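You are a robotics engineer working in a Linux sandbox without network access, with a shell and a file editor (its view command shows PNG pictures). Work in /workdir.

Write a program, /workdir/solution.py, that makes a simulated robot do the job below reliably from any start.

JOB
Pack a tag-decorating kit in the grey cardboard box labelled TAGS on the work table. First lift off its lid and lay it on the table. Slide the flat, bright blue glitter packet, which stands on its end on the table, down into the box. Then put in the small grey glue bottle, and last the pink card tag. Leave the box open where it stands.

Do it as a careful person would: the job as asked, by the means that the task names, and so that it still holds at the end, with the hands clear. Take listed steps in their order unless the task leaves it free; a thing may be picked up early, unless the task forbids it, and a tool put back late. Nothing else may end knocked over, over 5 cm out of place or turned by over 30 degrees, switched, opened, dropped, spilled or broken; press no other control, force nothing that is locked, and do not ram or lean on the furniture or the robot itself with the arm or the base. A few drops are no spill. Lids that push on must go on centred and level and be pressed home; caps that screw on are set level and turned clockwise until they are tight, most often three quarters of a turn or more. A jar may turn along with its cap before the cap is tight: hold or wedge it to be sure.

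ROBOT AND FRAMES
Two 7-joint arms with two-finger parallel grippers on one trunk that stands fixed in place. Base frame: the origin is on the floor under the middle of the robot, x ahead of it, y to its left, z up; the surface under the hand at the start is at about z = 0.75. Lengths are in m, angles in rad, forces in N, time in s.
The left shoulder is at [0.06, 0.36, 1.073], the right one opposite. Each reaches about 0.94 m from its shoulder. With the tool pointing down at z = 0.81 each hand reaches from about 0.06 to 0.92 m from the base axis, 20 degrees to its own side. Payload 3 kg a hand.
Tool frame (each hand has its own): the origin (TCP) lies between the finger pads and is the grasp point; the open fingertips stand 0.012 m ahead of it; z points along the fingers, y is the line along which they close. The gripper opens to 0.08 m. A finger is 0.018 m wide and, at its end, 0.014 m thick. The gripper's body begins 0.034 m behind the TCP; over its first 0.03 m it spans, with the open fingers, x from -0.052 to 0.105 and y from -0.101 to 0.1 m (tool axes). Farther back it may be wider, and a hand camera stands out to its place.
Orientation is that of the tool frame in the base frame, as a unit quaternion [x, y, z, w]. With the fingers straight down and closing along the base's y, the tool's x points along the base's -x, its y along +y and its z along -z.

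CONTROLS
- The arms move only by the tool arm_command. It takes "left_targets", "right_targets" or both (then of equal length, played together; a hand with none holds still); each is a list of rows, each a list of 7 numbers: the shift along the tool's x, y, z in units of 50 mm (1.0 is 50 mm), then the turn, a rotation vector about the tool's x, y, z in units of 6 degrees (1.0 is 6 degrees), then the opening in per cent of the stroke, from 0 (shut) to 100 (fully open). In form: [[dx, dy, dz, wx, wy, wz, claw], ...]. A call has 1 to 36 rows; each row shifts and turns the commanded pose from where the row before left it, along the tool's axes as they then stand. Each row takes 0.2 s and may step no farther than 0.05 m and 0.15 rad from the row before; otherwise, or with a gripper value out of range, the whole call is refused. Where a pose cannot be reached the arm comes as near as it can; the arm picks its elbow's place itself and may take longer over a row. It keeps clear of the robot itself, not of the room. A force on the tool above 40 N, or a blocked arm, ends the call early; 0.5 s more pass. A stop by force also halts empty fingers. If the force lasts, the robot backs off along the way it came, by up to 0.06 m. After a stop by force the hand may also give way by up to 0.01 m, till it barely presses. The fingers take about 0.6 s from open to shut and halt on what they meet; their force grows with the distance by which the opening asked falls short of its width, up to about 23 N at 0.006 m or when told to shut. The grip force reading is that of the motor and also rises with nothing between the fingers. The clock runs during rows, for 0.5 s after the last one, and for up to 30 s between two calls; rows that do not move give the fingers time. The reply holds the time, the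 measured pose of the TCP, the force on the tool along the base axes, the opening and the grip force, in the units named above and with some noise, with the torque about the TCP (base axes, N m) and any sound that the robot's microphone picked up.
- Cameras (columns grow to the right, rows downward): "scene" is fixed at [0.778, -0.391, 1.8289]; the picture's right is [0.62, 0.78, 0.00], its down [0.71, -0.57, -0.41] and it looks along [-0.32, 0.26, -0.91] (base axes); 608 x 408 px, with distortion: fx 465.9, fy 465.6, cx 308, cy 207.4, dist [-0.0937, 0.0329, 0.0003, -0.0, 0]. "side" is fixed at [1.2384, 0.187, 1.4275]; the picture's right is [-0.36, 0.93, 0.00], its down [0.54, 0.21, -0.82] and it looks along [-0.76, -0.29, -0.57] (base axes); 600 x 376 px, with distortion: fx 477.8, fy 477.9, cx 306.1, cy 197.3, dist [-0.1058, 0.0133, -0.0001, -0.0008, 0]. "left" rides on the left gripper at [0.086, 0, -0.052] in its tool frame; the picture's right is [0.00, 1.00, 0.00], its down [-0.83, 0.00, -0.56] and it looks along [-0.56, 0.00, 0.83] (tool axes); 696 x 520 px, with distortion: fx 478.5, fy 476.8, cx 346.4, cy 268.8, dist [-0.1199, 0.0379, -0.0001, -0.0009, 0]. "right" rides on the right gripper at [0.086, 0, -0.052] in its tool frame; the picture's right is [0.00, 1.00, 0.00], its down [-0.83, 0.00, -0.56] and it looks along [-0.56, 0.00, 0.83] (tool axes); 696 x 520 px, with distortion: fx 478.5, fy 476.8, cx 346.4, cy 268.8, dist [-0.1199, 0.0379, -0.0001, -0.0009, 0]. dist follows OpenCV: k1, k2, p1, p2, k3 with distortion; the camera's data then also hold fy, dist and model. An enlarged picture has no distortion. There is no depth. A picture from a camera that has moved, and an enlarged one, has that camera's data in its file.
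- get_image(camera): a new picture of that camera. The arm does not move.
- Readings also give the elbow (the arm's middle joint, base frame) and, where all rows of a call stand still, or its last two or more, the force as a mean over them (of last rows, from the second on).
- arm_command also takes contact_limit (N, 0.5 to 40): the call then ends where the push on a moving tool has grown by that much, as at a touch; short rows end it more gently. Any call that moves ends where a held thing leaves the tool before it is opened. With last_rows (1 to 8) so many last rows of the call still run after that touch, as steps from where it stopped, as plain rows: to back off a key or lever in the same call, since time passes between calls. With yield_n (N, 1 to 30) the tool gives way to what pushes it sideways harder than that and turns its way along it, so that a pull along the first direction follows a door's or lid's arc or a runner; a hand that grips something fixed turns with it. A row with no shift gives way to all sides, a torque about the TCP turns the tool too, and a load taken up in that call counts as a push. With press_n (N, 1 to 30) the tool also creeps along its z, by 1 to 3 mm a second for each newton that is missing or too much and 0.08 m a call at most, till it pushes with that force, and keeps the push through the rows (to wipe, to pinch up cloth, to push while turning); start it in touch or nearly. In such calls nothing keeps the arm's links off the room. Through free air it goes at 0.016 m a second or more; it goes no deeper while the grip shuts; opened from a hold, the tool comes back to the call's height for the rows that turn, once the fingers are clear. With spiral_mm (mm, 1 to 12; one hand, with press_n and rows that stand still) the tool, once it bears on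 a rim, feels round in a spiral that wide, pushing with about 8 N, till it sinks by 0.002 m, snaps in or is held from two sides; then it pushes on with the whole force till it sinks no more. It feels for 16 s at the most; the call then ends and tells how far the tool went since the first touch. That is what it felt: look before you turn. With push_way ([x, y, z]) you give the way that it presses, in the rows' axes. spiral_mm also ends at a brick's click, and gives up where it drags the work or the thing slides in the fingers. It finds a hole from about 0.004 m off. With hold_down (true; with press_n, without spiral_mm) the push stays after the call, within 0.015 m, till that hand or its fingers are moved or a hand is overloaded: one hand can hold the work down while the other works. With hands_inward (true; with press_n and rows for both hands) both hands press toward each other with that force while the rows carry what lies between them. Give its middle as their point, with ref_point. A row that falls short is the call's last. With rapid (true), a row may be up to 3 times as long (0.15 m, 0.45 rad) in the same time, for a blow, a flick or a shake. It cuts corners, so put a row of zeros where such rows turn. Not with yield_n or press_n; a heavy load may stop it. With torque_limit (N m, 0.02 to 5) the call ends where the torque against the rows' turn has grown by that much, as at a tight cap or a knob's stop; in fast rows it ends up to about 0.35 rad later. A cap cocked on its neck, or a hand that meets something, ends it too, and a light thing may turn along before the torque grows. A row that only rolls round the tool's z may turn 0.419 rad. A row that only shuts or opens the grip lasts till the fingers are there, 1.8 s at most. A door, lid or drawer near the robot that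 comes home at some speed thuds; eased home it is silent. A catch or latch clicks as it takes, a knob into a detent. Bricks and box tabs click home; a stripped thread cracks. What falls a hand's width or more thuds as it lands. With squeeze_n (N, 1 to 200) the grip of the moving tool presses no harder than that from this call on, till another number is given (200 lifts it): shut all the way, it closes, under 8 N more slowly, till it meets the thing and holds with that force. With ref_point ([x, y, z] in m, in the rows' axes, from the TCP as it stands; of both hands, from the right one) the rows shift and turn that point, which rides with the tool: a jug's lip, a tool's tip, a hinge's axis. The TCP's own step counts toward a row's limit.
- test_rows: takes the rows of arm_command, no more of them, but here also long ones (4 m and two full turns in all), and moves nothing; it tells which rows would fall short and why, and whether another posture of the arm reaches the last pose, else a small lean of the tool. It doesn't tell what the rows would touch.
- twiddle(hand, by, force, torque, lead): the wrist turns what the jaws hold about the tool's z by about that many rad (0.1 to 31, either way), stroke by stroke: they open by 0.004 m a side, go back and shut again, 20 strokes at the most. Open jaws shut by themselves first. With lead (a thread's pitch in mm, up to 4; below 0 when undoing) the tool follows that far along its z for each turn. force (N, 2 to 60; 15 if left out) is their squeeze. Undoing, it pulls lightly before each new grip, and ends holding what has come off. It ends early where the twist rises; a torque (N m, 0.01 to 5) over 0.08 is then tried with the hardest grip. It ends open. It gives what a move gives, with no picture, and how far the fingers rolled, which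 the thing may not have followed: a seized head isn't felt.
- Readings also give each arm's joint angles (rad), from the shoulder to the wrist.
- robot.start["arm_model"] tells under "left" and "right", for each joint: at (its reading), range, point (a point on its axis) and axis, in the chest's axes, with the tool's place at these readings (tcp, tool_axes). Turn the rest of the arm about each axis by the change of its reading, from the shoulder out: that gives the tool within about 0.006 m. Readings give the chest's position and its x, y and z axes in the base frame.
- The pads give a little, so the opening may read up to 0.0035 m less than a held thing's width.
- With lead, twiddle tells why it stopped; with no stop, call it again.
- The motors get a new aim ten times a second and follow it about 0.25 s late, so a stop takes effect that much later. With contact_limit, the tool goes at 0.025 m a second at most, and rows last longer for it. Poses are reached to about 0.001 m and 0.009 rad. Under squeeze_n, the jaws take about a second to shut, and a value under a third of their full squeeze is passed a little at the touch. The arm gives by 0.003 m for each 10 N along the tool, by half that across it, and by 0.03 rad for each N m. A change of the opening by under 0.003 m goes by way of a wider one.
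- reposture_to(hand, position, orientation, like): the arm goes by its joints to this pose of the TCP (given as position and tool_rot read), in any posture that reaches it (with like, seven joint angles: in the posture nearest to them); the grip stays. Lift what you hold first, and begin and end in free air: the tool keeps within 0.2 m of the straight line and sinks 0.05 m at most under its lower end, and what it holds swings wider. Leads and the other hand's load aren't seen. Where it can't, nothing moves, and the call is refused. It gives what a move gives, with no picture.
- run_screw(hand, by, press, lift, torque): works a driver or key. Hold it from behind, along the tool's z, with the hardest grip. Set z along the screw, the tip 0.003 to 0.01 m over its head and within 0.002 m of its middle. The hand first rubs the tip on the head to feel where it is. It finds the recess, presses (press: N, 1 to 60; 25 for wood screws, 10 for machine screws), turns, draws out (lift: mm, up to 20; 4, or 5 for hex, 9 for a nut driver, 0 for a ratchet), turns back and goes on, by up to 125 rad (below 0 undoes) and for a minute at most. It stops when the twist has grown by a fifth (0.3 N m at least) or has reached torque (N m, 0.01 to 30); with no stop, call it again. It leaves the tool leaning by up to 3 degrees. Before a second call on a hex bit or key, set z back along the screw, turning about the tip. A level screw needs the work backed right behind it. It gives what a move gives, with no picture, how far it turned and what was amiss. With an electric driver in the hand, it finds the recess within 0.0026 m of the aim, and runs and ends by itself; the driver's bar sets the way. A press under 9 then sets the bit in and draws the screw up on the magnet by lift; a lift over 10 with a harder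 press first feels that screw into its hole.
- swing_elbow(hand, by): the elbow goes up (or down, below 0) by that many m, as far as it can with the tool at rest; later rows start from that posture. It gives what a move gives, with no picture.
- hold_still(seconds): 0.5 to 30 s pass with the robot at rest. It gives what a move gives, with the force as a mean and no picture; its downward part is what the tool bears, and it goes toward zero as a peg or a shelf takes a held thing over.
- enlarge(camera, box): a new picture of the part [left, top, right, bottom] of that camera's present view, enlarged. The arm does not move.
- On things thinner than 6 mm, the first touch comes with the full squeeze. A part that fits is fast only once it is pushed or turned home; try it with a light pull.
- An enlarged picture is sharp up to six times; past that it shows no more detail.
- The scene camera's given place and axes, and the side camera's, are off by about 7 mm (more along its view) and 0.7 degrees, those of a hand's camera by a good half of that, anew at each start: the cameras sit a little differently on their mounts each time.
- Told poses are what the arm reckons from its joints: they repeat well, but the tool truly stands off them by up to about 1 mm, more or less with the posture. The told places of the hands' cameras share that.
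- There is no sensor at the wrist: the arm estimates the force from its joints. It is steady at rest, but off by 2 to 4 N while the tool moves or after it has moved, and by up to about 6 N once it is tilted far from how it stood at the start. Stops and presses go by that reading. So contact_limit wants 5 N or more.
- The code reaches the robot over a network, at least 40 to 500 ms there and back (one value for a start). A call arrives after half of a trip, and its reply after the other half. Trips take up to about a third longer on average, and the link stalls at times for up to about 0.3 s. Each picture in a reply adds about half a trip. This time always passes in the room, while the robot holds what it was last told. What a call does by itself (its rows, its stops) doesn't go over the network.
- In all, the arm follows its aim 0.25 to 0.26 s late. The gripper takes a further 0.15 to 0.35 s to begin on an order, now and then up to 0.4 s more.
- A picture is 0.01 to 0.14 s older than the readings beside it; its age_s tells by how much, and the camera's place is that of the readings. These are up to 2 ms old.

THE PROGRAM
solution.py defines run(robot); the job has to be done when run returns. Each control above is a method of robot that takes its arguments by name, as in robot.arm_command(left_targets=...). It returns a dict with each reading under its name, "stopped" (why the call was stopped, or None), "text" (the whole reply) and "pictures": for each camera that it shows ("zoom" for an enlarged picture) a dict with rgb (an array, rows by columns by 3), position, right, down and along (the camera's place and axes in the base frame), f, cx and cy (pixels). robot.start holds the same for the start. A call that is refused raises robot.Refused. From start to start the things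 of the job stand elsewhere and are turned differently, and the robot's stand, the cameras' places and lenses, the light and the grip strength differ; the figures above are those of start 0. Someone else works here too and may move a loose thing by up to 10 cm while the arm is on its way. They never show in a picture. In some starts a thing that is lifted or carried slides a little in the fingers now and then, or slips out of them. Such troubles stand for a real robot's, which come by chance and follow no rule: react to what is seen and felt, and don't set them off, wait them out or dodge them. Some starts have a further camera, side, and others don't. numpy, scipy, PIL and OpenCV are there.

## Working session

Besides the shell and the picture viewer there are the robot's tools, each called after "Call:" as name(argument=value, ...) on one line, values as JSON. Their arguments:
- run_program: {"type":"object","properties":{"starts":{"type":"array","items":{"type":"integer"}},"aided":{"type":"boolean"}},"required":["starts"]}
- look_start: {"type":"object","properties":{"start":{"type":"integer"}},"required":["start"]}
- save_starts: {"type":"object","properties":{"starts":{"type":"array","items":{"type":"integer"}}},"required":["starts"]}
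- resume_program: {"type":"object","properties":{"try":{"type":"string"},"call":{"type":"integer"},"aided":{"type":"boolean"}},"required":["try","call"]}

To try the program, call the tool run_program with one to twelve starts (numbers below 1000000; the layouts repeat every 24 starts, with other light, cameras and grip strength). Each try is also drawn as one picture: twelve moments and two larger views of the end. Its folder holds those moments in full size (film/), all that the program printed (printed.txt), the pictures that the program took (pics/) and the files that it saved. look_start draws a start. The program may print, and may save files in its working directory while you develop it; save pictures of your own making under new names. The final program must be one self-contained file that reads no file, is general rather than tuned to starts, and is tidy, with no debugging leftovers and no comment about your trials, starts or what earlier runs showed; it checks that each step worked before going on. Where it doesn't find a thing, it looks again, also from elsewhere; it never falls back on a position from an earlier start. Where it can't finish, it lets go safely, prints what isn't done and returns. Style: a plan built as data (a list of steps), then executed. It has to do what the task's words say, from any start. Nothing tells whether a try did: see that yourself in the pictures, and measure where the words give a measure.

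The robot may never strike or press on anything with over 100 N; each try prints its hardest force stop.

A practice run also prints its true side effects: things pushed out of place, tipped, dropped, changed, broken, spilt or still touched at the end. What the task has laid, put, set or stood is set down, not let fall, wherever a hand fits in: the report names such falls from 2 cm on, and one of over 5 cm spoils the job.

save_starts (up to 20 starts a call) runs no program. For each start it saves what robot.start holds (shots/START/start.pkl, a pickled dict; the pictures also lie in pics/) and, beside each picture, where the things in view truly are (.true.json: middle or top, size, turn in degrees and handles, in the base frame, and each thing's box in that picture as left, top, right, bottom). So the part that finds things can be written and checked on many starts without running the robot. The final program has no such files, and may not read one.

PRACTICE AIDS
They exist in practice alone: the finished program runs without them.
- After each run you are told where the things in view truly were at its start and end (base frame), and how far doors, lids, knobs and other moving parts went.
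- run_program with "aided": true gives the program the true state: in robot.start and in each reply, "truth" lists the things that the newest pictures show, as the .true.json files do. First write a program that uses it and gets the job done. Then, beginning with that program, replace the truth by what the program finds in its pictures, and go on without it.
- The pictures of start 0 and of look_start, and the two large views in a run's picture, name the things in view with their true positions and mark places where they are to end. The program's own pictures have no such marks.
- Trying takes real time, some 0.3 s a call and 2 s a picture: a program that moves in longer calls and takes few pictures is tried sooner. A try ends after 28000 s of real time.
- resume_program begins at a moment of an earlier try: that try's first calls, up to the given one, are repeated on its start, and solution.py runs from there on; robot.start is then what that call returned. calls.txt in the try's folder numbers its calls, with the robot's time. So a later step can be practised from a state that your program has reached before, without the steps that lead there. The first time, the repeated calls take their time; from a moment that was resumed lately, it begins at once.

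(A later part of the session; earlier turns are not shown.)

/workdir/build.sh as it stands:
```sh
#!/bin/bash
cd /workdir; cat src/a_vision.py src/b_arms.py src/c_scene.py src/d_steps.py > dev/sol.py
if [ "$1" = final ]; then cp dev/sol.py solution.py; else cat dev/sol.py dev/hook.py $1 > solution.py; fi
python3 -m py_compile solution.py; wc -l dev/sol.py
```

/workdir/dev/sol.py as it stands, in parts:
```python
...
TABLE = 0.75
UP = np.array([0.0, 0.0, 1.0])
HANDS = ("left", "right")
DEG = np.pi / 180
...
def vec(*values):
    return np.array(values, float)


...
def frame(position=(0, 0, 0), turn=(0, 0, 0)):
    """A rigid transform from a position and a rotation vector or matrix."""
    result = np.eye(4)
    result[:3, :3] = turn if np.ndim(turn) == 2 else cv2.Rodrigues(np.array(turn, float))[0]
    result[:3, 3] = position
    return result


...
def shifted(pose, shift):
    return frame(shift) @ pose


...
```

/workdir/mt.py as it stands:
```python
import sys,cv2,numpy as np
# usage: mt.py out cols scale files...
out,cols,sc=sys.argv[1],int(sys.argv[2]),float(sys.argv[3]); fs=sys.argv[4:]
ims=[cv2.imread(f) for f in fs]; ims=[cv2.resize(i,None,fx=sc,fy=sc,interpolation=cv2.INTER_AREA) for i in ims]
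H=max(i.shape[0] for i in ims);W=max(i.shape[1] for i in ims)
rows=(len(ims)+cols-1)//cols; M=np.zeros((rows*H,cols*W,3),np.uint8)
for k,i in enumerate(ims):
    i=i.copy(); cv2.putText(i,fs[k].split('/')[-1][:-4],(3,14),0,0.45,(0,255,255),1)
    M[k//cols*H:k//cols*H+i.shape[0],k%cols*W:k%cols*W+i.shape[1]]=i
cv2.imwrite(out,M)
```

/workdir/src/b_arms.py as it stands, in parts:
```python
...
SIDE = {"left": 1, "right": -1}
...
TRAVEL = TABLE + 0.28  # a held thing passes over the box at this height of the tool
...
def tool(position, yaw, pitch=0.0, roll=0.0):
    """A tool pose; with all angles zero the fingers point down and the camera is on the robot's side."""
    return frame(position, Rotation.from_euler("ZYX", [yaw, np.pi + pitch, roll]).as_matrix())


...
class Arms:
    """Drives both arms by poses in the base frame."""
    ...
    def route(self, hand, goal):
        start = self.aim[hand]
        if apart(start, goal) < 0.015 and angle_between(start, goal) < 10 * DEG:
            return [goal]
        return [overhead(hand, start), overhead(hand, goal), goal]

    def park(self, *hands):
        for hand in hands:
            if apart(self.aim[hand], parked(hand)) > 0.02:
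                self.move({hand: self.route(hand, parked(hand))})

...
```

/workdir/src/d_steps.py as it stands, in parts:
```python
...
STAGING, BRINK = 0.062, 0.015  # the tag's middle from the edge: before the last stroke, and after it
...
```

Call:
run_program(starts=[48,49,52,54,57,59,61,63,65,67,68,71], aided=true)

```text
start 48: the program ran to its end; ended at 383 s after 185 calls; force stops 0; side effects: none; picture: runs/016_start48/film.png
truly, at the start (base frame, m): grey tag box lid middle [0.552, -0.053, 0.882], turned -132.0 degrees; work table top [0.78, -0.05, 0.75], turned -90.0 degrees; blue glitter pack middle [0.443, -0.561, 0.806], turned 105.0 degrees; small glue bottle middle [0.589, 0.207, 0.792], turned 44.0 degrees; pink card tag middle [0.585, 0.109, 0.75], turned 146.0 degrees; grey tag box middle [0.552, -0.053, 0.82], turned -132.0 degrees
truly, at the end (base frame, m): grey tag box lid middle [0.48, 0.281, 0.761], turned -120.0 degrees; work table top [0.78, -0.05, 0.75], turned -90.0 degrees; blue glitter pack middle [0.568, -0.039, 0.81], turned 138.0 degrees; grey box top [0.552, -0.053, 0.754], turned -132.0 degrees; small glue bottle middle [0.517, -0.066, 0.796], turned 3.0 degrees; pink card tag middle [0.585, 0.109, 0.75], turned 146.0 degrees; blue glued book block middle [0.503, 0.61, 0.786], turned 3.0 degrees; punch lever middle [0.736, -0.65, 0.844], turned to -0.0 degrees (shut 0.0, open 13.0); rust glued book block middle [0.5, 0.61, 0.762], turned 0.0 degrees; rubber stamp middle [0.655, 0.545, 0.789], turned -90.0 degrees; teal painted board middle [0.5, -0.71, 0.751], turned -86.0 degrees; index card middle [0.635, 0.65, 0.75], turned -90.0 degrees
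truly, parts that move: punch lever turns from 0 (shut) to 13 (open) degrees: -0 at the start, -0 to -0 on the way, -0 at the end; wide green page turns from 156 (shut) to 15 (open) degrees: 15 at the start, 15 to 15 on the way, 15 at the end; pink and orange flap turns from 0 (shut) to 180 (open) degrees: 0 at the start, 0 to 0 on the way, 0 at the end; rust orange flap turns from 0 (shut) to 180 (open) degrees: 0 at the start, 0 to 0 on the way, 0 at the end; punch pin slides from 0 (shut) to 9 (open) mm: 0 at the start, 0 to 0 on the way, 0 at the end; green fold-out flap turns from 0 (shut) to 180 (open) degrees: 0 at the start, 0 to 0 on the way, 0 at the end; narrow green page turns from 159 (shut) to 18 (open) degrees: 159 at the start, 159 to 159 on the way, 159 at the end
4 done; Trouble: there is no free stretch of the table's edge | Trouble: there is no free stretch of the table's edge | Trouble: there is no free stretch of the table's edge | Trouble: there is no free stretch of the table's edge | Trouble: there is no free stretch of the table's edge | Not done: put the card tag into the box calls 185 sim 382.6 real 369

start 49: the program ran to its end; ended at 515 s after 228 calls; force stops 0; side effects: none; picture: runs/016_start49/film.png
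truly, at the start (base frame, m): grey tag box lid middle [0.579, -0.214, 0.882], turned 94.0 degrees; work table top [0.83, -0.05, 0.75], turned -90.0 degrees; blue glitter pack middle [0.471, -0.244, 0.806], turned -162.0 degrees; small glue bottle middle [0.61, 0.142, 0.792], turned -10.0 degrees; pink card tag middle [0.626, 0.309, 0.75], turned -32.0 degrees; grey tag box middle [0.579, -0.214, 0.82], turned 94.0 degrees; wooden paste brush middle [0.75, 0.16, 0.758], turned -88.0 degrees
truly, at the end (base frame, m): grey tag box lid middle [0.491, 0.338, 0.761], turned 75.0 degrees; work table top [0.83, -0.05, 0.75], turned -90.0 degrees; blue glitter pack middle [0.578, -0.193, 0.81], turned -175.0 degrees; small glue bottle middle [0.564, -0.247, 0.796], turned -23.0 degrees; pink card tag middle [0.579, -0.248, 0.803], turned 93.0 degrees; blue glued book block middle [0.553, 0.61, 0.786], turned 3.0 degrees; rust glued book block middle [0.55, 0.61, 0.762], turned 0.0 degrees; teal painted board middle [0.55, -0.71, 0.751], turned -86.0 degrees; punch lever middle [0.786, -0.65, 0.844], turned to -0.0 degrees (shut 0.0, open 13.0); rubber stamp middle [0.705, 0.545, 0.789], turned -90.0 degrees
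truly, parts that move: punch lever turns from 0 (shut) to 13 (open) degrees: -0 at the start, -0 to -0 on the way, -0 at the end; journal front cover turns from 90 (shut) to 0 (open) degrees: 88.7 at the start, 88.7 to 88.7 on the way, 88.7 at the end; left table drawer slides from 0 (shut) to 320 (open) mm: 0 at the start, 0 to 0 on the way, 0 at the end
5 done; Trouble: stopped in row 13 (right hand): the held thing left the tool; the commanded pose is now the measured  calls 228 sim 515.2 real 475

start 52: the program ran to its end; ended at 431 s after 168 calls; force stops 0; side effects: none; picture: runs/016_start52/film.png
truly, at the start (base frame, m): grey tag box lid middle [0.57, -0.245, 0.882], turned -133.0 degrees; work table top [0.83, -0.05, 0.75], turned -90.0 degrees; blue glitter pack middle [0.45, -0.265, 0.806], turned 91.0 degrees; small glue bottle middle [0.516, -0.055, 0.792], turned -157.0 degrees; pink card tag middle [0.625, 0.166, 0.75], turned -27.0 degrees; grey tag box middle [0.57, -0.245, 0.82], turned -133.0 degrees
truly, at the end (base frame, m): grey tag box lid middle [0.531, 0.318, 0.761], turned 180.0 degrees; work table top [0.83, -0.05, 0.75], turned -90.0 degrees; blue glitter pack middle [0.585, -0.23, 0.81], turned 137.0 degrees; grey box top [0.571, -0.245, 0.754], turned -133.0 degrees; small glue bottle middle [0.534, -0.255, 0.796], turned -37.0 degrees; pink card tag middle [0.561, -0.286, 0.801], turned -134.0 degrees; blue glued book block middle [0.553, 0.61, 0.786], turned 3.0 degrees; rust glued book block middle [0.55, 0.61, 0.762], turned 0.0 degrees; teal painted board middle [0.55, -0.71, 0.751], turned -86.0 degrees; punch lever middle [0.786, -0.65, 0.844], turned to -0.0 degrees (shut 0.0, open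 13.0); rubber stamp middle [0.705, 0.545, 0.789], turned -90.0 degrees
truly, parts that move: punch lever turns from 0 (shut) to 13 (open) degrees: -0 at the start, -0 to -0 on the way, -0 at the end; punch pin slides from 0 (shut) to 9 (open) mm: 0 at the start, 0 to 0 on the way, 0 at the end; left table drawer slides from 0 (shut) to 320 (open) mm: 0 at the start, 0 to 0 on the way, 0 at the end
5 done;  calls 168 sim 431.0 real 392

start 54: the program ran to its end; ended at 283 s after 138 calls; force stops 0; side effects: none; picture: runs/016_start54/film.png
truly, at the start (base frame, m): grey tag box lid middle [0.501, -0.105, 0.882], turned -105.0 degrees; work table top [0.83, -0.1, 0.75], turned -90.0 degrees; blue glitter pack middle [0.467, -0.246, 0.806], turned 46.0 degrees; small glue bottle middle [0.519, 0.216, 0.792], turned 29.0 degrees; pink card tag middle [0.563, 0.022, 0.75], turned 105.0 degrees
truly, at the end (base frame, m): grey tag box lid middle [0.501, -0.105, 0.882], turned -105.0 degrees; work table top [0.83, -0.1, 0.75], turned -90.0 degrees; blue glitter pack middle [0.467, -0.246, 0.806], turned 46.0 degrees; small glue bottle middle [0.519, 0.216, 0.792], turned 29.0 degrees; pink card tag middle [0.563, 0.022, 0.75], turned 105.0 degrees; blue glued book block middle [0.553, 0.56, 0.786], turned 3.0 degrees; rust glued book block middle [0.55, 0.56, 0.762], turned 0.0 degrees; punch lever middle [0.786, -0.7, 0.844], turned to -0.0 degrees (shut 0.0, open 13.0)
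truly, parts that move: punch lever turns from 0 (shut) to 13 (open) degrees: -0 at the start, -0 to -0 on the way, -0 at the end
1 done; Trouble: the shut box is not found | Trouble: the box is no longer where it was | Trouble: the box is no longer where it was | Trouble: the box is no longer where it was | Trouble: the box is no longer where it was | Not done: lay the lid on the table; slide the glitter packet into the box; put the glue bottle into the box; p calls 138 sim 282.9 real 287

start 57: the program ran to its end; ended at 328 s after 171 calls; force stops 0; side effects: none; picture: runs/016_start57/film.png
truly, at the start (base frame, m): grey tag box lid middle [0.477, -0.242, 0.882], turned 155.0 degrees; work table top [0.78, -0.05, 0.75], turned -90.0 degrees; blue glitter pack middle [0.471, -0.415, 0.806], turned -13.0 degrees; small glue bottle middle [0.375, 0.258, 0.792], turned 25.0 degrees; pink card tag middle [0.413, 0.076, 0.75], turned 115.0 degrees; grey tag box middle [0.477, -0.242, 0.82], turned 155.0 degrees; wooden paste brush middle [0.7, 0.16, 0.758], turned -88.0 degrees; beige card tag middle [0.7, -0.49, 0.75], turned -90.0 degrees; punch lever middle [0.736, -0.65, 0.844], turned to -0.0 degrees (shut 0.0, open 13.0); grey cover board middle [0.795, 0.1, 0.754], turned -87.0 degrees; paste dish middle [0.78, 0.24, 0.762], turned -90.0 degrees; red flat brush middle [0.714, -0.06, 0.758], turned -86.0 degrees
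truly, at the end (base frame, m): grey tag box lid middle [0.538, 0.203, 0.761], turned 150.0 degrees; work table top [0.78, -0.05, 0.75], turned -90.0 degrees; blue glitter pack middle [0.496, -0.25, 0.81], turned 65.0 degrees; grey box top [0.477, -0.242, 0.754], turned 155.0 degrees; small glue bottle middle [0.456, -0.211, 0.796], turned 46.0 degrees; pink card tag middle [0.413, 0.076, 0.75], turned 115.0 degrees; blue glued book block middle [0.503, 0.61, 0.786], turned 3.0 degrees; punch lever middle [0.736, -0.65, 0.844], turned to -0.0 degrees (shut 0.0, open 13.0); rust glued book block middle [0.5, 0.61, 0.762], turned 0.0 degrees; rubber stamp middle [0.655, 0.545, 0.789], turned -90.0 degrees; teal painted board middle [0.5, -0.71, 0.751], turned -86.0 degrees; index card middle [0.635, 0.65, 0.75], turned -90.0 degrees
truly, parts that move: punch lever turns from 0 (shut) to 13 (open) degrees: -0 at the start, -0 to -0 on the way, -0 at the end
4 done; Trouble: there is no free stretch of the table's edge | Trouble: there is no free stretch of the table's edge | Trouble: there is no free stretch of the table's edge | Trouble: there is no free stretch of the table's edge | Trouble: there is no free stretch of the table's edge | Not done: put the card tag into the box calls 171 sim 327.7 real 334

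start 59: the program ran to its end; ended at 468 s after 225 calls; force stops 0; side effects: none; picture: runs/016_start59/film.png
truly, at the start (base frame, m): grey tag box lid middle [0.501, -0.313, 0.882], turned 42.0 degrees; work table top [0.83, -0.1, 0.75], turned -90.0 degrees; blue glitter pack middle [0.639, -0.291, 0.806], turned 7.0 degrees; grey box top [0.501, -0.313, 0.754], turned 42.0 degrees; small glue bottle middle [0.516, 0.227, 0.792], turned -74.0 degrees; pink card tag middle [0.609, 0.109, 0.75], turned 33.0 degrees; grey tag box middle [0.501, -0.313, 0.82], turned 42.0 degrees
truly, at the end (base frame, m): grey tag box lid middle [0.53, -0.059, 0.761], turned 61.0 degrees; work table top [0.83, -0.1, 0.75], turned -90.0 degrees; blue glitter pack middle [0.518, -0.298, 0.81], turned -48.0 degrees; small glue bottle middle [0.491, -0.349, 0.796], turned -130.0 degrees; pink card tag middle [0.463, -0.319, 0.801], turned 42.0 degrees; blue glued book block middle [0.553, 0.56, 0.786], turned 3.0 degrees; rust glued book block middle [0.55, 0.56, 0.762], turned 0.0 degrees; punch lever middle [0.786, -0.7, 0.844], turned to -0.0 degrees (shut 0.0, open 13.0)
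truly, parts that move: punch lever turns from 0 (shut) to 13 (open) degrees: -0 at the start, -0 to -0 on the way, -0 at the end; wide green page turns from 156 (shut) to 15 (open) degrees: 15 at the start, 15 to 15 on the way, 15 at the end; pink and orange flap turns from 0 (shut) to 180 (open) degrees: 0 at the start, 0 to 0 on the way, 0 at the end; rust orange flap turns from 0 (shut) to 180 (open) degrees: 0 at the start, 0 to 0 on the way, 0 at the end; green fold-out flap turns from 0 (shut) to 180 (open) degrees: 0 at the start, 0 to 0 on the way, 0 at the end; red orange flap turns from 0 (shut) to 180 (open) degrees: 0 at the start, 0 to 0 on the way, 0 at the end; left table drawer slides from 0 (shut) to 320 (open) mm: 0 at the start, 0 to 0 on the way, 0 at the end
5 done; Trouble: the glitter packet catches on the way in | Trouble: the glue bottle is not seen in the fingers calls 225 sim 468.2 real 456

start 61: the program ran to its end; ended at 331 s after 153 calls; force stops 0; side effects: none; picture: runs/016_start61/film.png
truly, at the start (base frame, m): grey tag box lid middle [0.685, -0.374, 0.882], turned 112.0 degrees; work table top [0.88, -0.05, 0.75], turned -90.0 degrees; blue glitter pack middle [0.496, -0.487, 0.806], turned 21.0 degrees; small glue bottle middle [0.688, -0.054, 0.792], turned 149.0 degrees; pink card tag middle [0.722, 0.155, 0.75], turned 0.0 degrees; grey tag box middle [0.685, -0.374, 0.82], turned 112.0 degrees
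truly, at the end (base frame, m): grey tag box lid middle [0.557, -0.078, 0.761], turned 90.0 degrees; work table top [0.88, -0.05, 0.75], turned -90.0 degrees; blue glitter pack middle [0.694, -0.397, 0.81], turned 21.0 degrees; grey box top [0.686, -0.376, 0.754], turned 112.0 degrees; small glue bottle middle [0.658, -0.352, 0.796], turned 170.0 degrees; pink card tag middle [0.67, -0.344, 0.803], turned -68.0 degrees; blue glued book block middle [0.603, 0.61, 0.786], turned 3.0 degrees; rust glued book block middle [0.6, 0.61, 0.762], turned 0.0 degrees; teal painted board middle [0.6, -0.71, 0.751], turned -86.0 degrees
truly, parts that move: punch lever turns from 0 (shut) to 13 (open) degrees: -0 at the start, -0 to -0 on the way, -0 at the end; wide green page turns from 156 (shut) to 15 (open) degrees: 15 at the start, 15 to 15 on the way, 15 at the end; magenta doily page turns from 155 (shut) to 13 (open) degrees: 13.3 at the start, 13.3 to 13.3 on the way, 13.3 at the end; title page turns from 154 (shut) to 12 (open) degrees: 11.5 at the start, 11.5 to 11.5 on the way, 11.5 at the end; rust orange flap turns from 0 (shut) to 180 (open) degrees: 0 at the start, 0 to 0 on the way, 0 at the end; punch pin slides from 0 (shut) to 9 (open) mm: 0 at the start, 0 to 0 on the way, 0 at the end; green fold-out flap turns from 0 (shut) to 180 (open) degrees: 0 at the start, 0 to 0 on the way, 0 at the end; left table drawer slides from 0 (shut) to 320 (open) mm: 0 at the start, 0 to 0 on the way, 0 at the end
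5 done;  calls 153 sim 331.4 real 335

start 63: the program ran to its end; ended at 357 s after 191 calls; force stops 0; side effects: none; picture: runs/016_start63/film.png
truly, at the start (base frame, m): grey tag box lid middle [0.535, -0.339, 0.882], turned 97.0 degrees; work table top [0.78, -0.1, 0.75], turned -90.0 degrees; blue glitter pack middle [0.414, -0.459, 0.806], turned -159.0 degrees; small glue bottle middle [0.521, -0.036, 0.792], turned 110.0 degrees; pink card tag middle [0.42, 0.249, 0.75], turned -180.0 degrees; grey tag box middle [0.535, -0.339, 0.82], turned 97.0 degrees; wooden paste brush middle [0.7, 0.11, 0.758], turned -88.0 degrees; red flat brush middle [0.714, -0.11, 0.758], turned -86.0 degrees; grey cover board middle [0.795, 0.05, 0.754], turned -87.0 degrees
truly, at the end (base frame, m): grey tag box lid middle [0.559, 0.261, 0.761], turned 90.0 degrees; work table top [0.78, -0.1, 0.75], turned -90.0 degrees; blue glitter pack middle [0.533, -0.318, 0.81], turned -174.0 degrees; small glue bottle middle [0.557, -0.369, 0.796], turned 88.0 degrees; pink card tag middle [0.42, 0.249, 0.75], turned -180.0 degrees; blue glued book block middle [0.503, 0.56, 0.786], turned 3.0 degrees; rust glued book block middle [0.5, 0.56, 0.762], turned 0.0 degrees; punch lever middle [0.736, -0.7, 0.844], turned to -0.0 degrees (shut 0.0, open 13.0); rubber stamp middle [0.655, 0.495, 0.789], turned -90.0 degrees; index card middle [0.635, 0.6, 0.75], turned -90.0 degrees; grey tag box middle [0.535, -0.339, 0.82], turned 97.0 degrees; teal painted board middle [0.5, -0.76, 0.751], turned -86.0 degrees
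truly, parts that move: punch lever turns from 0 (shut) to 13 (open) degrees: -0 at the start, -0 to -0 on the way, -0 at the end; punch pin slides from 0 (shut) to 9 (open) mm: 0 at the start, 0 to 0 on the way, 0 at the end; journal front cover turns from 90 (shut) to 0 (open) degrees: 88.7 at the start, 88.7 to 88.7 on the way, 88.7 at the end; cream journal page turns from 89 (shut) to 5 (open) degrees: 88.9 at the start, 88.9 to 88.9 on the way, 88.9 at the end; lilac journal page turns from 89 (shut) to 7 (open) degrees: 89.2 at the start, 89.2 to 89.2 on the way, 89.2 at the end
4 done; Trouble: stopped in row 1 (right hand): the held thing left the tool; the commanded pose is now the measured o | Trouble: there is no free stretch of the table's edge | Trouble: there is no free stretch of the table's edge | Trouble: there is no free stretch of the table's edge | Trouble: there is no free stretch of the table's edge | Trouble: there is no free stretch of the table's edge | Not done: put the card tag into the box calls 191 sim 357.1 real 370

start 65: the program ran to its end; ended at 384 s after 169 calls; force stops 0; side effects: none; picture: runs/016_start65/film.png
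truly, at the start (base frame, m): grey tag box lid middle [0.631, -0.333, 0.882], turned -82.0 degrees; work table top [0.83, -0.05, 0.75], turned -90.0 degrees; blue glitter pack middle [0.498, -0.348, 0.806], turned -112.0 degrees; small glue bottle middle [0.494, 0.113, 0.792], turned -149.0 degrees; pink card tag middle [0.548, 0.43, 0.75], turned 171.0 degrees; grey tag box middle [0.631, -0.333, 0.82], turned -82.0 degrees
truly, at the end (base frame, m): grey tag box lid middle [0.629, 0.117, 0.761], turned -75.0 degrees; work table top [0.83, -0.05, 0.75], turned -90.0 degrees; blue glitter pack middle [0.629, -0.313, 0.81], turned -172.0 degrees; small glue bottle middle [0.655, -0.363, 0.796], turned -165.0 degrees; pink card tag middle [0.615, -0.371, 0.801], turned 98.0 degrees; blue glued book block middle [0.553, 0.61, 0.786], turned 3.0 degrees; rust glued book block middle [0.55, 0.61, 0.762], turned 0.0 degrees; teal painted board middle [0.55, -0.71, 0.751], turned -86.0 degrees; punch lever middle [0.786, -0.65, 0.844], turned to -0.0 degrees (shut 0.0, open 13.0); rubber stamp middle [0.705, 0.545, 0.789], turned -90.0 degrees
truly, parts that move: punch lever turns from 0 (shut) to 13 (open) degrees: -0 at the start, -0 to -0 on the way, -0 at the end; journal front cover turns from 90 (shut) to 0 (open) degrees: 88.7 at the start, 88.7 to 88.7 on the way, 88.7 at the end; lilac journal page turns from 89 (shut) to 7 (open) degrees: 89.2 at the start, 89.2 to 89.2 on the way, 89.2 at the end; peach journal page turns from 90 (shut) to 9 (open) degrees: 89.4 at the start, 89.4 to 89.4 on the way, 89.4 at the end; punch pin slides from 0 (shut) to 9 (open) mm: 0 at the start, 0 to 0 on the way, 0 at the end; green fold-out flap turns from 0 (shut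) to 180 (open) degrees: 0 at the start, 0 to 0 on the way, 0 at the end; pink and orange flap turns from 0 (shut) to 180 (open) degrees: 0 at the start, 0 to 0 on the way, 0 at the end; rust orange flap turns from 0 (shut) to 180 (open) degrees: 0 at the start, 0 to 0 on the way, 0 at the end
5 done;  calls 169 sim 383.4 real 362

start 67: the program ran to its end; ended at 339 s after 172 calls; force stops 0; side effects: none; picture: runs/016_start67/film.png
truly, at the start (base frame, m): grey tag box lid middle [0.44, 0.025, 0.882], turned -37.0 degrees; work table top [0.78, 0.0, 0.75], turned -90.0 degrees; blue glitter pack middle [0.493, -0.217, 0.806], turned -63.0 degrees; small glue bottle middle [0.384, 0.298, 0.792], turned -96.0 degrees; pink card tag middle [0.437, 0.435, 0.75], turned -72.0 degrees; green paint dish middle [0.8, -0.15, 0.762], turned -90.0 degrees; red flat brush middle [0.714, -0.01, 0.758], turned -86.0 degrees; grey tag box middle [0.44, 0.025, 0.82], turned -37.0 degrees; black glass paperweight middle [0.861, -0.334, 0.787], turned -90.0 degrees; cream cover board middle [0.802, -0.013, 0.754], turned -87.0 degrees
truly, at the end (base frame, m): grey tag box lid middle [0.578, 0.26, 0.761], turned -76.0 degrees; work table top [0.78, 0.0, 0.75], turned -90.0 degrees; blue glitter pack middle [0.423, 0.039, 0.81], turned -127.0 degrees; small glue bottle middle [0.455, -0.007, 0.796], turned -95.0 degrees; pink card tag middle [0.437, 0.435, 0.75], turned -72.0 degrees; blue glued book block middle [0.503, 0.66, 0.786], turned 3.0 degrees; punch lever middle [0.736, -0.6, 0.844], turned to -0.0 degrees (shut 0.0, open 13.0); rust glued book block middle [0.5, 0.66, 0.762], turned 0.0 degrees; teal painted board middle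 [0.5, -0.66, 0.751], turned -86.0 degrees; rubber stamp middle [0.655, 0.595, 0.789], turned -90.0 degrees
truly, parts that move: punch lever turns from 0 (shut) to 13 (open) degrees: -0 at the start, -0 to -0 on the way, -0 at the end; right table drawer slides from 0 (shut) to 320 (open) mm: 0 at the start, 0 to 0 on the way, 0 at the end; wide green page turns from 156 (shut) to 15 (open) degrees: 15 at the start, 15 to 15 on the way, 15 at the end
4 done; Trouble: there is no free stretch of the table's edge | Trouble: there is no free stretch of the table's edge | Trouble: there is no free stretch of the table's edge | Trouble: there is no free stretch of the table's edge | Trouble: there is no free stretch of the table's edge | Not done: put the card tag into the box calls 172 sim 339.3 real 339

start 68: the program ran to its end; ended at 178 s after 109 calls; force stops 0; side effects: none; picture: runs/016_start68/film.png
truly, at the start (base frame, m): grey tag box lid middle [0.446, -0.186, 0.882], turned -86.0 degrees; work table top [0.78, -0.05, 0.75], turned -90.0 degrees; blue glitter pack middle [0.607, -0.584, 0.806], turned 65.0 degrees; small glue bottle middle [0.559, -0.176, 0.792], turned 107.0 degrees; pink card tag middle [0.409, 0.111, 0.75], turned -31.0 degrees; grey tag box middle [0.446, -0.186, 0.82], turned -86.0 degrees; red flat brush middle [0.714, -0.06, 0.758], turned -86.0 degrees
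truly, at the end (base frame, m): grey tag box lid middle [0.446, -0.186, 0.882], turned -86.0 degrees; work table top [0.78, -0.05, 0.75], turned -90.0 degrees; blue glitter pack middle [0.607, -0.584, 0.806], turned 65.0 degrees; small glue bottle middle [0.559, -0.176, 0.792], turned 107.0 degrees; pink card tag middle [0.409, 0.111, 0.75], turned -31.0 degrees; blue glued book block middle [0.503, 0.61, 0.786], turned 3.0 degrees; punch lever middle [0.736, -0.65, 0.844], turned to -0.0 degrees (shut 0.0, open 13.0); rust glued book block middle [0.5, 0.61, 0.762], turned 0.0 degrees; rubber stamp middle [0.655, 0.545, 0.789], turned -90.0 degrees; teal painted board middle [0.5, -0.71, 0.751], turned -86.0 degrees; index card middle [0.635, 0.65, 0.75], turned -90.0 degrees
truly, parts that move: punch lever turns from 0 (shut) to 13 (open) degrees: -0 at the start, -0 to -0 on the way, -0 at the end
0 done; Trouble: the shut box is not found | Trouble: the shut box is not found | Trouble: the shut box is not found | Not done: find the things on the table; lay the lid on the table; slide the glitter packet into the box; put t calls 109 sim 177.6 real 210

start 71: the program ran to its end; ended at 288 s after 130 calls; force stops 0; side effects: none; picture: runs/016_start71/film.png
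truly, at the start (base frame, m): grey tag box lid middle [0.486, -0.136, 0.882], turned -68.0 degrees; work table top [0.83, -0.1, 0.75], turned -90.0 degrees; blue glitter pack middle [0.478, -0.638, 0.806], turned 165.0 degrees; small glue bottle middle [0.649, -0.2, 0.792], turned 154.0 degrees; pink card tag middle [0.447, 0.047, 0.75], turned -93.0 degrees; wooden paste brush middle [0.75, 0.11, 0.758], turned -88.0 degrees; grey tag box middle [0.486, -0.136, 0.82], turned -68.0 degrees; grey cover board middle [0.845, 0.05, 0.754], turned -87.0 degrees; red flat brush middle [0.764, -0.11, 0.758], turned -86.0 degrees; paste dish middle [0.83, 0.19, 0.762], turned -90.0 degrees; cream cover board middle [0.852, -0.113, 0.754], turned -87.0 degrees
truly, at the end (base frame, m): grey tag box lid middle [0.53, 0.22, 0.761], turned -60.0 degrees; work table top [0.83, -0.1, 0.75], turned -90.0 degrees; blue glitter pack middle [0.479, -0.117, 0.81], turned -157.0 degrees; grey box top [0.486, -0.136, 0.754], turned -67.0 degrees; small glue bottle middle [0.516, -0.158, 0.796], turned 148.0 degrees; pink card tag middle [0.481, -0.179, 0.801], turned -67.0 degrees; blue glued book block middle [0.553, 0.56, 0.786], turned 3.0 degrees; rust glued book block middle [0.55, 0.56, 0.762], turned 0.0 degrees; punch lever middle [0.786, -0.7, 0.844], turned to -0.0 degrees (shut 0.0, open 13.0)
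truly, parts that move: punch lever turns from 0 (shut) to 13 (open) degrees: -0 at the start, -0 to -0 on the way, -0 at the end; rust orange flap turns from 0 (shut) to 180 (open) degrees: 0 at the start, 0 to 0 on the way, 0 at the end; pink and orange flap turns from 0 (shut) to 180 (open) degrees: 0 at the start, 0 to 0 on the way, 0 at the end; left table drawer slides from 0 (shut) to 320 (open) mm: 0 at the start, 0 to 0 on the way, 0 at the end
5 done;  calls 130 sim 287.8 real 288
```

```bash
cd /workdir/runs; for s in 48 57; do grep -m4 'test:' 016_start$s/log.txt | cut -c1-330; done; echo; for s in 54 68; do grep -E 'follow|edge|TROUBLE' 016_start$s/log.txt | cut -c1-170 | head -14; ls 016_start$s/dbg* | head -8 | tr '\n' ' '; done; python3 /workdir/mt.py /workdir/pics/a.png 4 0.56 $(ls 016_start54/dbg* | head -6) $(ls 016_start68/dbg* | head -2) 016_start68/pics/002_left.png 016_start68/pics/003_right.png 016_start68/pics/006_left.png 016_start68/pics/007_right.png
```

```text
[ 241.5 c104]    test: right hand would fall short: row 9, 10 (row 9: the arm would meet the robot's body; short by 0.036 m and 0.0 rad; another posture of the arm reaches the last pose)
[ 241.5 c105]    test: right hand would fall short: row 9, 10 (row 9: the arm would meet the robot's body; short by 0.036 m and 0.0 rad; another posture of the arm reaches the last pose)
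[ 241.5 c106]    test: left hand would fall short: row 10, 11 (row 10: the arm would meet the robot's body; short by 0.037 m and 0.0 rad; another posture of the arm reaches the last pose)
[ 241.5 c107]    test: right hand would fall short: row 9, 10 (row 9: the arm would meet the robot's body; short by 0.036 m and 0.0 rad; another posture of the arm reaches the last pose)
[ 209.4 c100]    test: right hand would fall short: row 9, 10 (row 9: the arm would meet the robot's body; short by 0.036 m and 0.0 rad; another posture of the arm reaches the last pose)
[ 209.4 c101]    test: left hand would fall short: row 9, 10 (row 9: the arm would meet the robot's body; short by 0.037 m and 0.0 rad; another posture of the arm reaches the last pose)
[ 209.4 c102]    test: right hand would fall short: row 9, 10 (row 9: the arm would meet the robot's body; short by 0.036 m and 0.0 rad; another posture of the arm reaches the last pose)
[ 209.4 c103]    test: left hand would fall short: row 9, 10 (row 9: the arm would meet the robot's body; short by 0.037 m and 0.0 rad; another posture of the arm reaches the last pose)

[  12.1 c9] follow shut box False m0.51 s0.96 [ 504.2 -106.7  820. ] x74.7 up1 moved 0.0 TRUE [ 501. -105.  882.] -105.0 tilt 0
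[  16.2 c11] follow shut box False m0.64 s0.95 [ 504.2 -106.7  820. ] x74.7 up1 moved 0.0 TRUE [ 501. -105.  882.] -105.0 tilt 0
[  31.0 c20] follow shut box False m0.53 s0.96 [ 503.7 -106.1  820. ] x74.8 up1 moved 0.0 TRUE [ 501. -105.  882.] -105.0 tilt 0
[  35.2 c22] follow shut box False m0.46 s0.95 [ 503.7 -106.1  820. ] x74.8 up1 moved 0.0 TRUE [ 501. -105.  882.] -105.0 tilt 0
[  56.0 c34] follow shut box False m0.47 s0.96 [ 502.  -107.9  820. ] x75.1 up1 moved 0.0 TRUE [ 501. -105.  882.] -105.0 tilt 0
[  60.1 c36] follow shut box False m0.49 s0.95 [ 502.  -107.9  820. ] x75.1 up1 moved 0.0 TRUE [ 501. -105.  882.] -105.0 tilt 0
[  60.1 c36] TROUBLE the shut box is not found
[  75.1 c45] follow shut box False m0.52 s0.97 [ 504.2 -106.1  820. ] x74.8 up1 moved 0.0 TRUE [ 501. -105.  882.] -105.0 tilt 0
[  79.1 c47] follow shut box False m0.51 s0.95 [ 504.2 -106.1  820. ] x74.8 up1 moved 0.0 TRUE [ 501. -105.  882.] -105.0 tilt 0
[  93.8 c56] follow shut box True m0.66 s0.96 [ 501.6 -105.   820. ] x75.0 up1 moved 2.7 TRUE [ 501. -105.  882.] -105.0 tilt 0
[  97.8 c58] follow card tag True m0.99 s1.00 [562.8  20.  750.4] x-75.4 up-0 moved 5.1 TRUE [563.  22. 750.] 105.0 tilt 0
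[ 108.1 c61] follow card tag True m0.91 s1.00 [564.3  19.9 750.4] x-75.4 up0 moved 1.5 TRUE [563.  22. 750.] 105.0 tilt 0
[ 112.5 c63] follow card tag True m0.86 s1.00 [565.8  21.3 750.4] x-75.2 up0 moved 2.1 TRUE [563.  22. 750.] 105.0 tilt 0
[ 116.8 c65] follow card tag True m0.99 s0.53 [566.4  26.2 750.4] x-75.5 up-0 moved 4.9 TRUE [563.  22. 750.] 105.0 tilt 0
016_start54/dbg_009_weak_box.jpg 016_start54/dbg_011_weak_box.jpg 016_start54/dbg_020_weak_box.jpg 016_start54/dbg_022_weak_box.jpg 016_start54/dbg_034_weak_box.jpg 016_start54/dbg_036_weak_box.jpg 016_start54/dbg_045_weak_box.jpg 016_start54/dbg_047_weak_box.jpg [  11.2 c9] follow shut box False m0.47 s1.00 [ 445.4 -184.8  820. ] x94.1 up1 moved 0.0 TRUE [ 446. -186.  882.] -86.0 tilt 0
[  15.0 c11] follow shut box False m0.40 s1.00 [ 445.4 -184.8  820. ] x94.1 up1 moved 0.0 TRUE [ 446. -186.  882.] -86.0 tilt 0
[  28.6 c20] follow shut box False m0.45 s1.00 [ 443.5 -190.3  820. ] x93.7 up1 moved 0.0 TRUE [ 446. -186.  882.] -86.0 tilt 0
[  32.4 c22] follow shut box False m0.19 s1.00 [ 443.5 -190.3  820. ] x93.7 up1 moved 0.0 TRUE [ 446. -186.  882.] -86.0 tilt 0
[  52.0 c34] follow shut box False m0.45 s1.00 [ 447.6 -185.8  820. ] x93.7 up1 moved 0.0 TRUE [ 446. -186.  882.] -86.0 tilt 0
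[  55.8 c36] follow shut box False m0.38 s1.00 [ 447.6 -185.8  820. ] x93.7 up1 moved 0.0 TRUE [ 446. -186.  882.] -86.0 tilt 0
[  55.8 c36] TROUBLE the shut box is not found
[  69.8 c45] follow shut box False m0.49 s1.00 [ 445.8 -185.2  820. ] x94.1 up1 moved 0.0 TRUE [ 446. -186.  882.] -86.0 tilt 0
[  73.6 c47] follow shut box False m0.38 s1.00 [ 445.8 -185.2  820. ] x94.1 up1 moved 0.0 TRUE [ 446. -186.  882.] -86.0 tilt 0
[  87.7 c56] follow shut box False m0.45 s1.00 [ 443.8 -190.1  820. ] x93.7 up1 moved 0.0 TRUE [ 446. -186.  882.] -86.0 tilt 0
[  91.4 c58] follow shut box False m0.21 s1.00 [ 443.8 -190.1  820. ] x93.7 up1 moved 0.0 TRUE [ 446. -186.  882.] -86.0 tilt 0
[ 109.8 c70] follow shut box False m0.35 s1.00 [ 447.3 -186.7  820. ] x93.7 up1 moved 0.0 TRUE [ 446. -186.  882.] -86.0 tilt 0
[ 113.6 c72] follow shut box False m0.38 s1.00 [ 447.3 -186.7  820. ] x93.7 up1 moved 0.0 TRUE [ 446. -186.  882.] -86.0 tilt 0
[ 113.6 c72] TROUBLE the shut box is not found
016_start68/dbg_009_weak_box.jpg 016_start68/dbg_011_weak_box.jpg 016_start68/dbg_020_weak_box.jpg 016_start68/dbg_022_weak_box.jpg 016_start68/dbg_034_weak_box.jpg 016_start68/dbg_036_weak_box.jpg 016_start68/dbg_045_weak_box.jpg 016_start68/dbg_047_weak_box.jpg 
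```

View /workdir/pics/a.png

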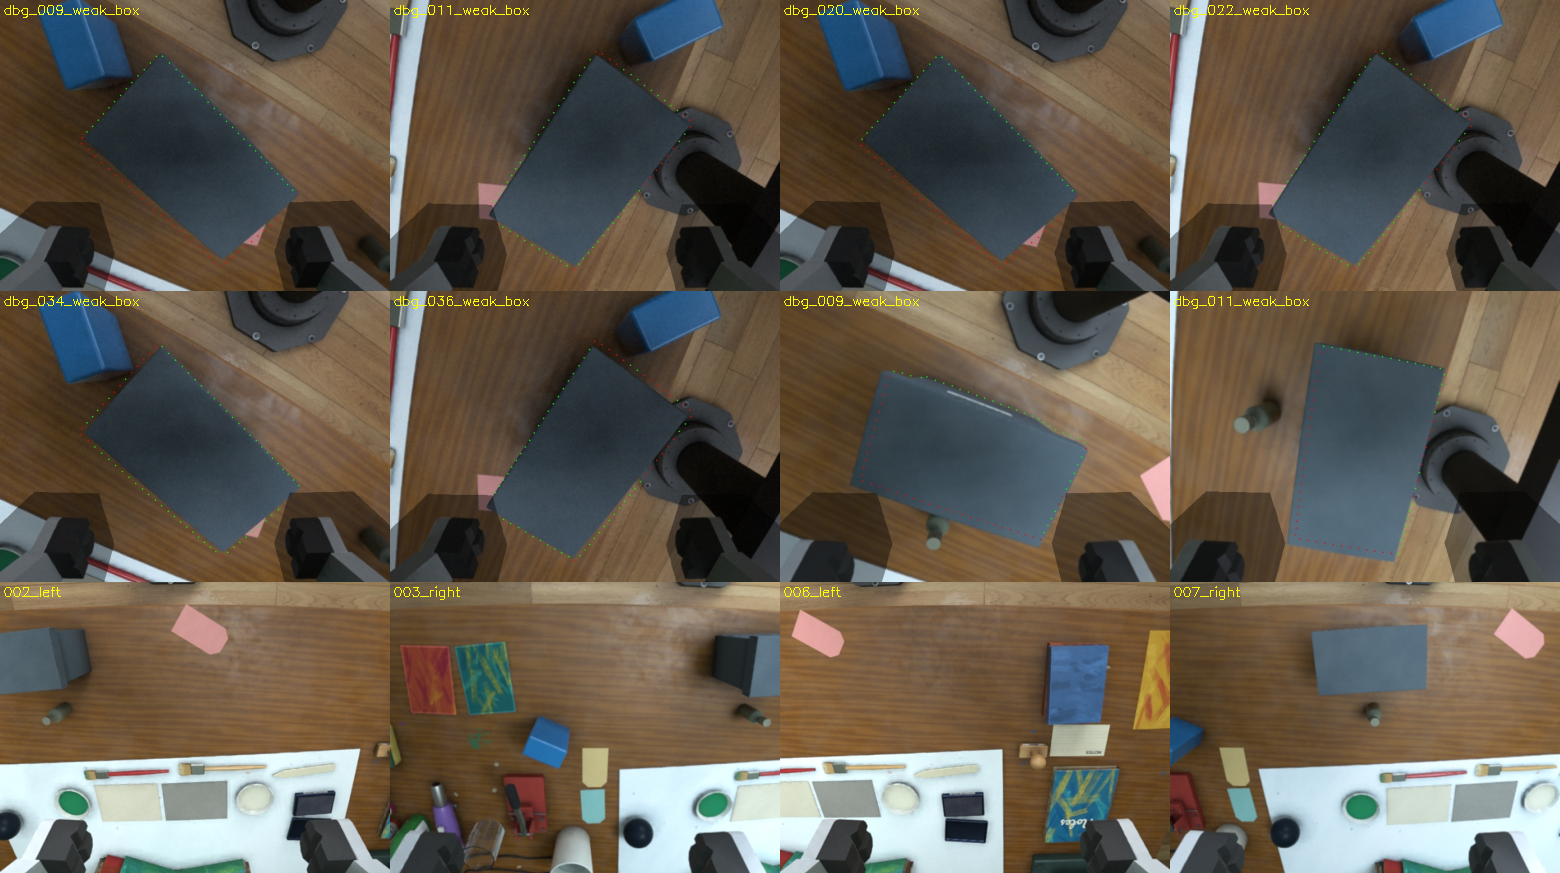

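```bash
cd /workdir; ls runs | tr '\n' ' '; echo; sed -n 1,200p dev/e6.py | cut -c1-220 | head -60; grep -E 'test' runs/016_start48/log.txt | cut -c1-200 | sed -n 1,8p; grep -E 'test' runs/016_start67/log.txt | cut -c1-200 | sed -n 1,8p
```

```text
003_start0 004_start2 005_start3 006_start3 007_start3 008_start3 009_start3 010_start2 011_start2 012_start24 012_start25 012_start26 012_start27 012_start28 012_start29 012_start30 012_start31 012_start32 012_start33 012_start34 012_start35 013_start38 014_start38 015_start38 015_start40 016_start48 016_start49 016_start52 016_start54 016_start57 016_start59 016_start61 016_start63 016_start65 016_start67 016_start68 016_start71 
def rot(q): return Rot.from_euler('ZYX',[q[3],np.pi+q[4],q[5]]).as_matrix()
SH={'left':A(0.06,0.36,1.073),'right':A(0.06,-0.36,1.073)}
def reach(h,q):
    z=rot(q)[:,2]; d=SH[h]-(q[:3]-0.207*z); ax=d@z; return np.hypot(ax,np.linalg.norm(d-ax*z)-0.088)
def look(T,d,yaw,pitch):
    q=A(0,0,0,yaw,pitch,0); R=rot(q); q[:3]=T-d*R@A(-0.56,0,0.83)-R@A(0.086,0,-0.052); return q
def run(robot):
    b=B(robot); data=[]; cur={h:A(*robot.start[h+'_position'],0,0,0) for h in SH}
    def go(**k):
        b.go({h:[((cur[h]+(q-cur[h])*t)[:3],rot(cur[h]+(q-cur[h])*t)) for t in (0.33,0.66,1)] for h,q in k.items()},say=False); cur.update(k)
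        if b.last['stopped']: print(b.last['stopped'])
    def snap(h,tag):
        r=robot.get_image(camera=h); b.note(r); P=r['pictures'][h]
        data.append(dict(hand=h,tag=tag,P=P,pose=b.pose(h),truth=r['truth'],opening=b.last[h+'_opening']))
    go(left=A(0.4,0.12,1.2,0,0,0),right=A(0.4,-0.5,1.2,0,0,0)); snap('left','survey'); snap('right','survey')
    go(left=A(0.4,0.42,1.2,0,0,0),right=A(0.4,-0.17,1.2,0,0,0)); snap('left','survey'); snap('right','survey')
    go(left=A(0.35,0.55,1.15,0,0,0))
    for h,n,z,ds in (('right',BOX,0.83,(0.3,0.36,0.3)),('left',TAG,0.75,(0.28,0.36,0.28))):
        T=A(*b.T[n]['centre']); T[2]=z; az=np.arctan2(*(T-SH[h])[1::-1])
        for dy,d,pit in zip((-85,0,85),ds,(10,20,10)):
            for k in np.linspace(1,0.3,8):
                q=look(T,d,az+D(dy)*k,D(pit)*k)
                if reach(h,q)<0.69: break
            go(**{h:q}); snap(h,'cal')
        if h=='right':
            t=b.T[PACK]; y=(D(t['yaw'])+np.pi/2)%np.pi-np.pi/2
            go(right=A(*t['centre'][:2],0.93,y,0,0)); snap(h,'pack')
            t=b.T[GLUE]; go(right=A(t['centre'][0]-0.03,t['centre'][1]-0.03,0.93,0.7,0,0)); snap(h,'glue')
            go(right=A(0.35,-0.55,1.15,0,0,0))
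    pickle.dump(data,open('data.pkl','wb'))
[ 241.5 c104]    test: right hand would fall short: row 9, 10 (row 9: the arm would meet the robot's body; short by 0.036 m and 0.0 rad; another posture of the arm reaches the last pose)
[ 241.5 c105]    test: right hand would fall short: row 9, 10 (row 9: the arm would meet the robot's body; short by 0.036 m and 0.0 rad; another posture of the arm reaches the last pose)
[ 241.5 c106]    test: left hand would fall short: row 10, 11 (row 10: the arm would meet the robot's body; short by 0.037 m and 0.0 rad; another posture of the arm reaches the last pose)
[ 241.5 c107]    test: right hand would fall short: row 9, 10 (row 9: the arm would meet the robot's body; short by 0.036 m and 0.0 rad; another posture of the arm reaches the last pose)
[ 241.5 c108]    test: left hand would fall short: row 9, 10 (row 9: the arm would meet the robot's body; short by 0.037 m and 0.0 rad; another posture of the arm reaches the last pose)
[ 241.5 c109]    test: left hand would fall short: row 9, 10 (row 9: the arm would meet the robot's body; short by 0.037 m and 0.0 rad; another posture of the arm reaches the last pose)
[ 241.5 c110]    test: left hand would fall short: row 9, 10 (row 9: the arm would meet the robot's body; short by 0.037 m and 0.0 rad; another posture of the arm reaches the last pose)
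[ 271.5 c121]    test: right hand would fall short: row 9, 10 (row 9: the arm would meet the robot's body; short by 0.036 m and 0.0 rad; another posture of the arm reaches the last pose)
[ 214.1 c101]    test: right hand would fall short: row 9, 10, 11 (row 9: the arm would meet the other arm; short by 0.042 m and 0.227 rad; another posture of the arm reaches the last pose)
[ 214.1 c102]    test: left hand would fall short: row 9, 10 (row 9: the arm would meet the robot's body; short by 0.037 m and 0.0 rad; another posture of the arm reaches the last pose)
[ 214.1 c103]    test: left hand would fall short: row 9, 10 (row 9: the arm would meet the other arm; short by 0.047 m and 0.244 rad; another posture of the arm reaches the last pose)
[ 214.1 c104]    test: right hand would fall short: row 9, 10 (row 9: the arm would meet the robot's body; short by 0.037 m and 0.0 rad; another posture of the arm reaches the last pose)
[ 214.1 c105]    test: left hand would fall short: row 9, 10 (row 9: the arm would meet the robot's body; short by 0.037 m and 0.0 rad; another posture of the arm reaches the last pose)
[ 240.4 c116]    test: right hand would fall short: row 9, 10, 11 (row 9: the arm would meet the other arm; short by 0.043 m and 0.227 rad; another posture of the arm reaches the last pose)
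[ 240.4 c117]    test: left hand would fall short: row 9, 10 (row 9: the arm would meet the robot's body; short by 0.037 m and 0.0 rad; another posture of the arm reaches the last pose)
[ 240.4 c118]    test: left hand would fall short: row 9, 10, 11 (row 9: the arm would meet the other arm; short by 0.043 m and 0.227 rad; another posture of the arm reaches the last pose)
```

```bash
cd /workdir; cat > dev/e7.py <<'E'
def run(robot):
    arms = Arms(robot); arms.park(*HANDS)
    for edge in (0.357, 0.457):
      for hand in ('right',):
        for flip in (1, -1):
            for roll in (60, 50, 40):
                out = ''
                for y in np.arange(-0.5, 0.41, 0.05):
                    yaw = -flip * SIDE[hand] * np.pi / 2
                    end = vec(edge + BRINK - 0.05, y, TABLE)
                    grip = tool(end, yaw, 0, -flip * SIDE[hand] * roll * DEG) @ frame((0, 0, 0.003)); back = shifted(grip, (-0.03, 0, 0))
                    path = [tool((end[0] + 0.1, y, TRAVEL), yaw), shifted(back, UP * 0.12), back, grip]
                    rows = arms.rows({hand: arms.route(hand, path[0]) + path[1:]}, 0.2, 0.6)
                    t = robot.test_rows(**{hand + '_targets': rows[hand][:36]})['text']
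                    out += ' .  ' if 'fall short' not in t else ('B' if 'body' in t else 'A' if 'other arm' in t else 'J' if 'joint' in t else 'X') + '%02d ' % min(99, float(t.split('short by ')[1].split()[0]) * 1000)
                print(edge, hand, flip, roll, out)
    print('y', np.arange(-0.5, 0.41, 0.05).round(2))
E
./build.sh dev/e7.py
```

```text
1553 dev/sol.py
```

Call:
run_program(starts=[48], aided=true)

```text
start 48: the program ran to its end; ended at 66 s after 230 calls; force stops 0; side effects: none; picture: runs/017_start48/film.png
truly, at the start (base frame, m): grey tag box lid middle [0.552, -0.053, 0.882], turned -132.0 degrees; work table top [0.78, -0.05, 0.75], turned -90.0 degrees; blue glitter pack middle [0.443, -0.561, 0.806], turned 105.0 degrees; small glue bottle middle [0.589, 0.207, 0.792], turned 44.0 degrees; pink card tag middle [0.585, 0.109, 0.75], turned 146.0 degrees; grey tag box middle [0.552, -0.053, 0.82], turned -132.0 degrees
truly, at the end (base frame, m): grey tag box lid middle [0.552, -0.053, 0.882], turned -132.0 degrees; work table top [0.78, -0.05, 0.75], turned -90.0 degrees; blue glitter pack middle [0.443, -0.561, 0.806], turned 105.0 degrees; small glue bottle middle [0.589, 0.207, 0.792], turned 44.0 degrees; pink card tag middle [0.585, 0.109, 0.75], turned 146.0 degrees; blue glued book block middle [0.503, 0.61, 0.786], turned 3.0 degrees; punch lever middle [0.736, -0.65, 0.844], turned to -0.0 degrees (shut 0.0, open 13.0); rust glued book block middle [0.5, 0.61, 0.762], turned 0.0 degrees; rubber stamp middle [0.655, 0.545, 0.789], turned -90.0 degrees; teal painted board middle [0.5, -0.71, 0.751], turned -86.0 degrees; index card middle [0.635, 0.65, 0.75], turned -90.0 degrees
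truly, parts that move: punch lever turns from 0 (shut) to 13 (open) degrees: -0 at the start, -0 to -0 on the way, -0 at the end
0.357 right 1 60 J06 B30 B35 J32 J33 J17 J99 B39 B39 B39 B39 B39 B39 B39 A48 A69 A71 X09 X54 
0.357 right 1 50 B11 J23 J22 J23 J20 J10 J89 B20 B20 B20 B20 B20 B20 B20 A30 A53 A56 X09 X54 
0.357 right 1 40 J90 B14 J22 J23 J10 B06 J78  .   .   .   .   .   .   .  A06 A33 A37 X09 X54 
0.357 right -1 60 J06 J23 J31 J32 J02 J08 J14 B27 B27 B27 B27 B27 B26 B26 A48 A69 A71 X09 X54 
0.357 right -1 50 J99 J16 J21 J23 J20 J09 J16 B09 B09 B09 B09 B09 B09 B09 A30 A53 A56 X09 X54 
0.357 right -1 40 J90 J06 J15 J17 J10 B12 J17  .   .   .   .   .   .   .  A06 A33 A37 X09 X54 
0.457 right 1 60 B47 J25 J23 B34 J07  .   .   .   .   .   .   .   .   .   .   .  X17 X59 X99 
0.457 right 1 50 B05 J06 J03 B23 J61  .   .   .   .   .   .   .   .   .   .   .  X17 X59 X99 
0.457 right 1 40  .   .  J11 J29  .   .   .   .   .   .   .   .   .   .   .   .  X17 X59 X99 
0.457 right -1 60  .   .  J16 B32 J04 J57  .   .   .   .   .   .   .   .   .   .  J18 J59 J99 
0.457 right -1 50  .   .  J97 B11 J61  .   .   .   .   .   .   .   .   .   .   .  J18 J59 J99 
0.457 right -1 40  .   .  J14 J29  .   .   .   .   .   .   .   .   .   .   .   .  J18 J59 J99 
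y [-0.5  -0.45 -0.4  -0.35 -0.3  -0.25 -0.2  -0.15 -0.1  -0.05 -0.    0.05  0.1   0.15  0.2   0.25  0.3   0.35  0.4 ]
```

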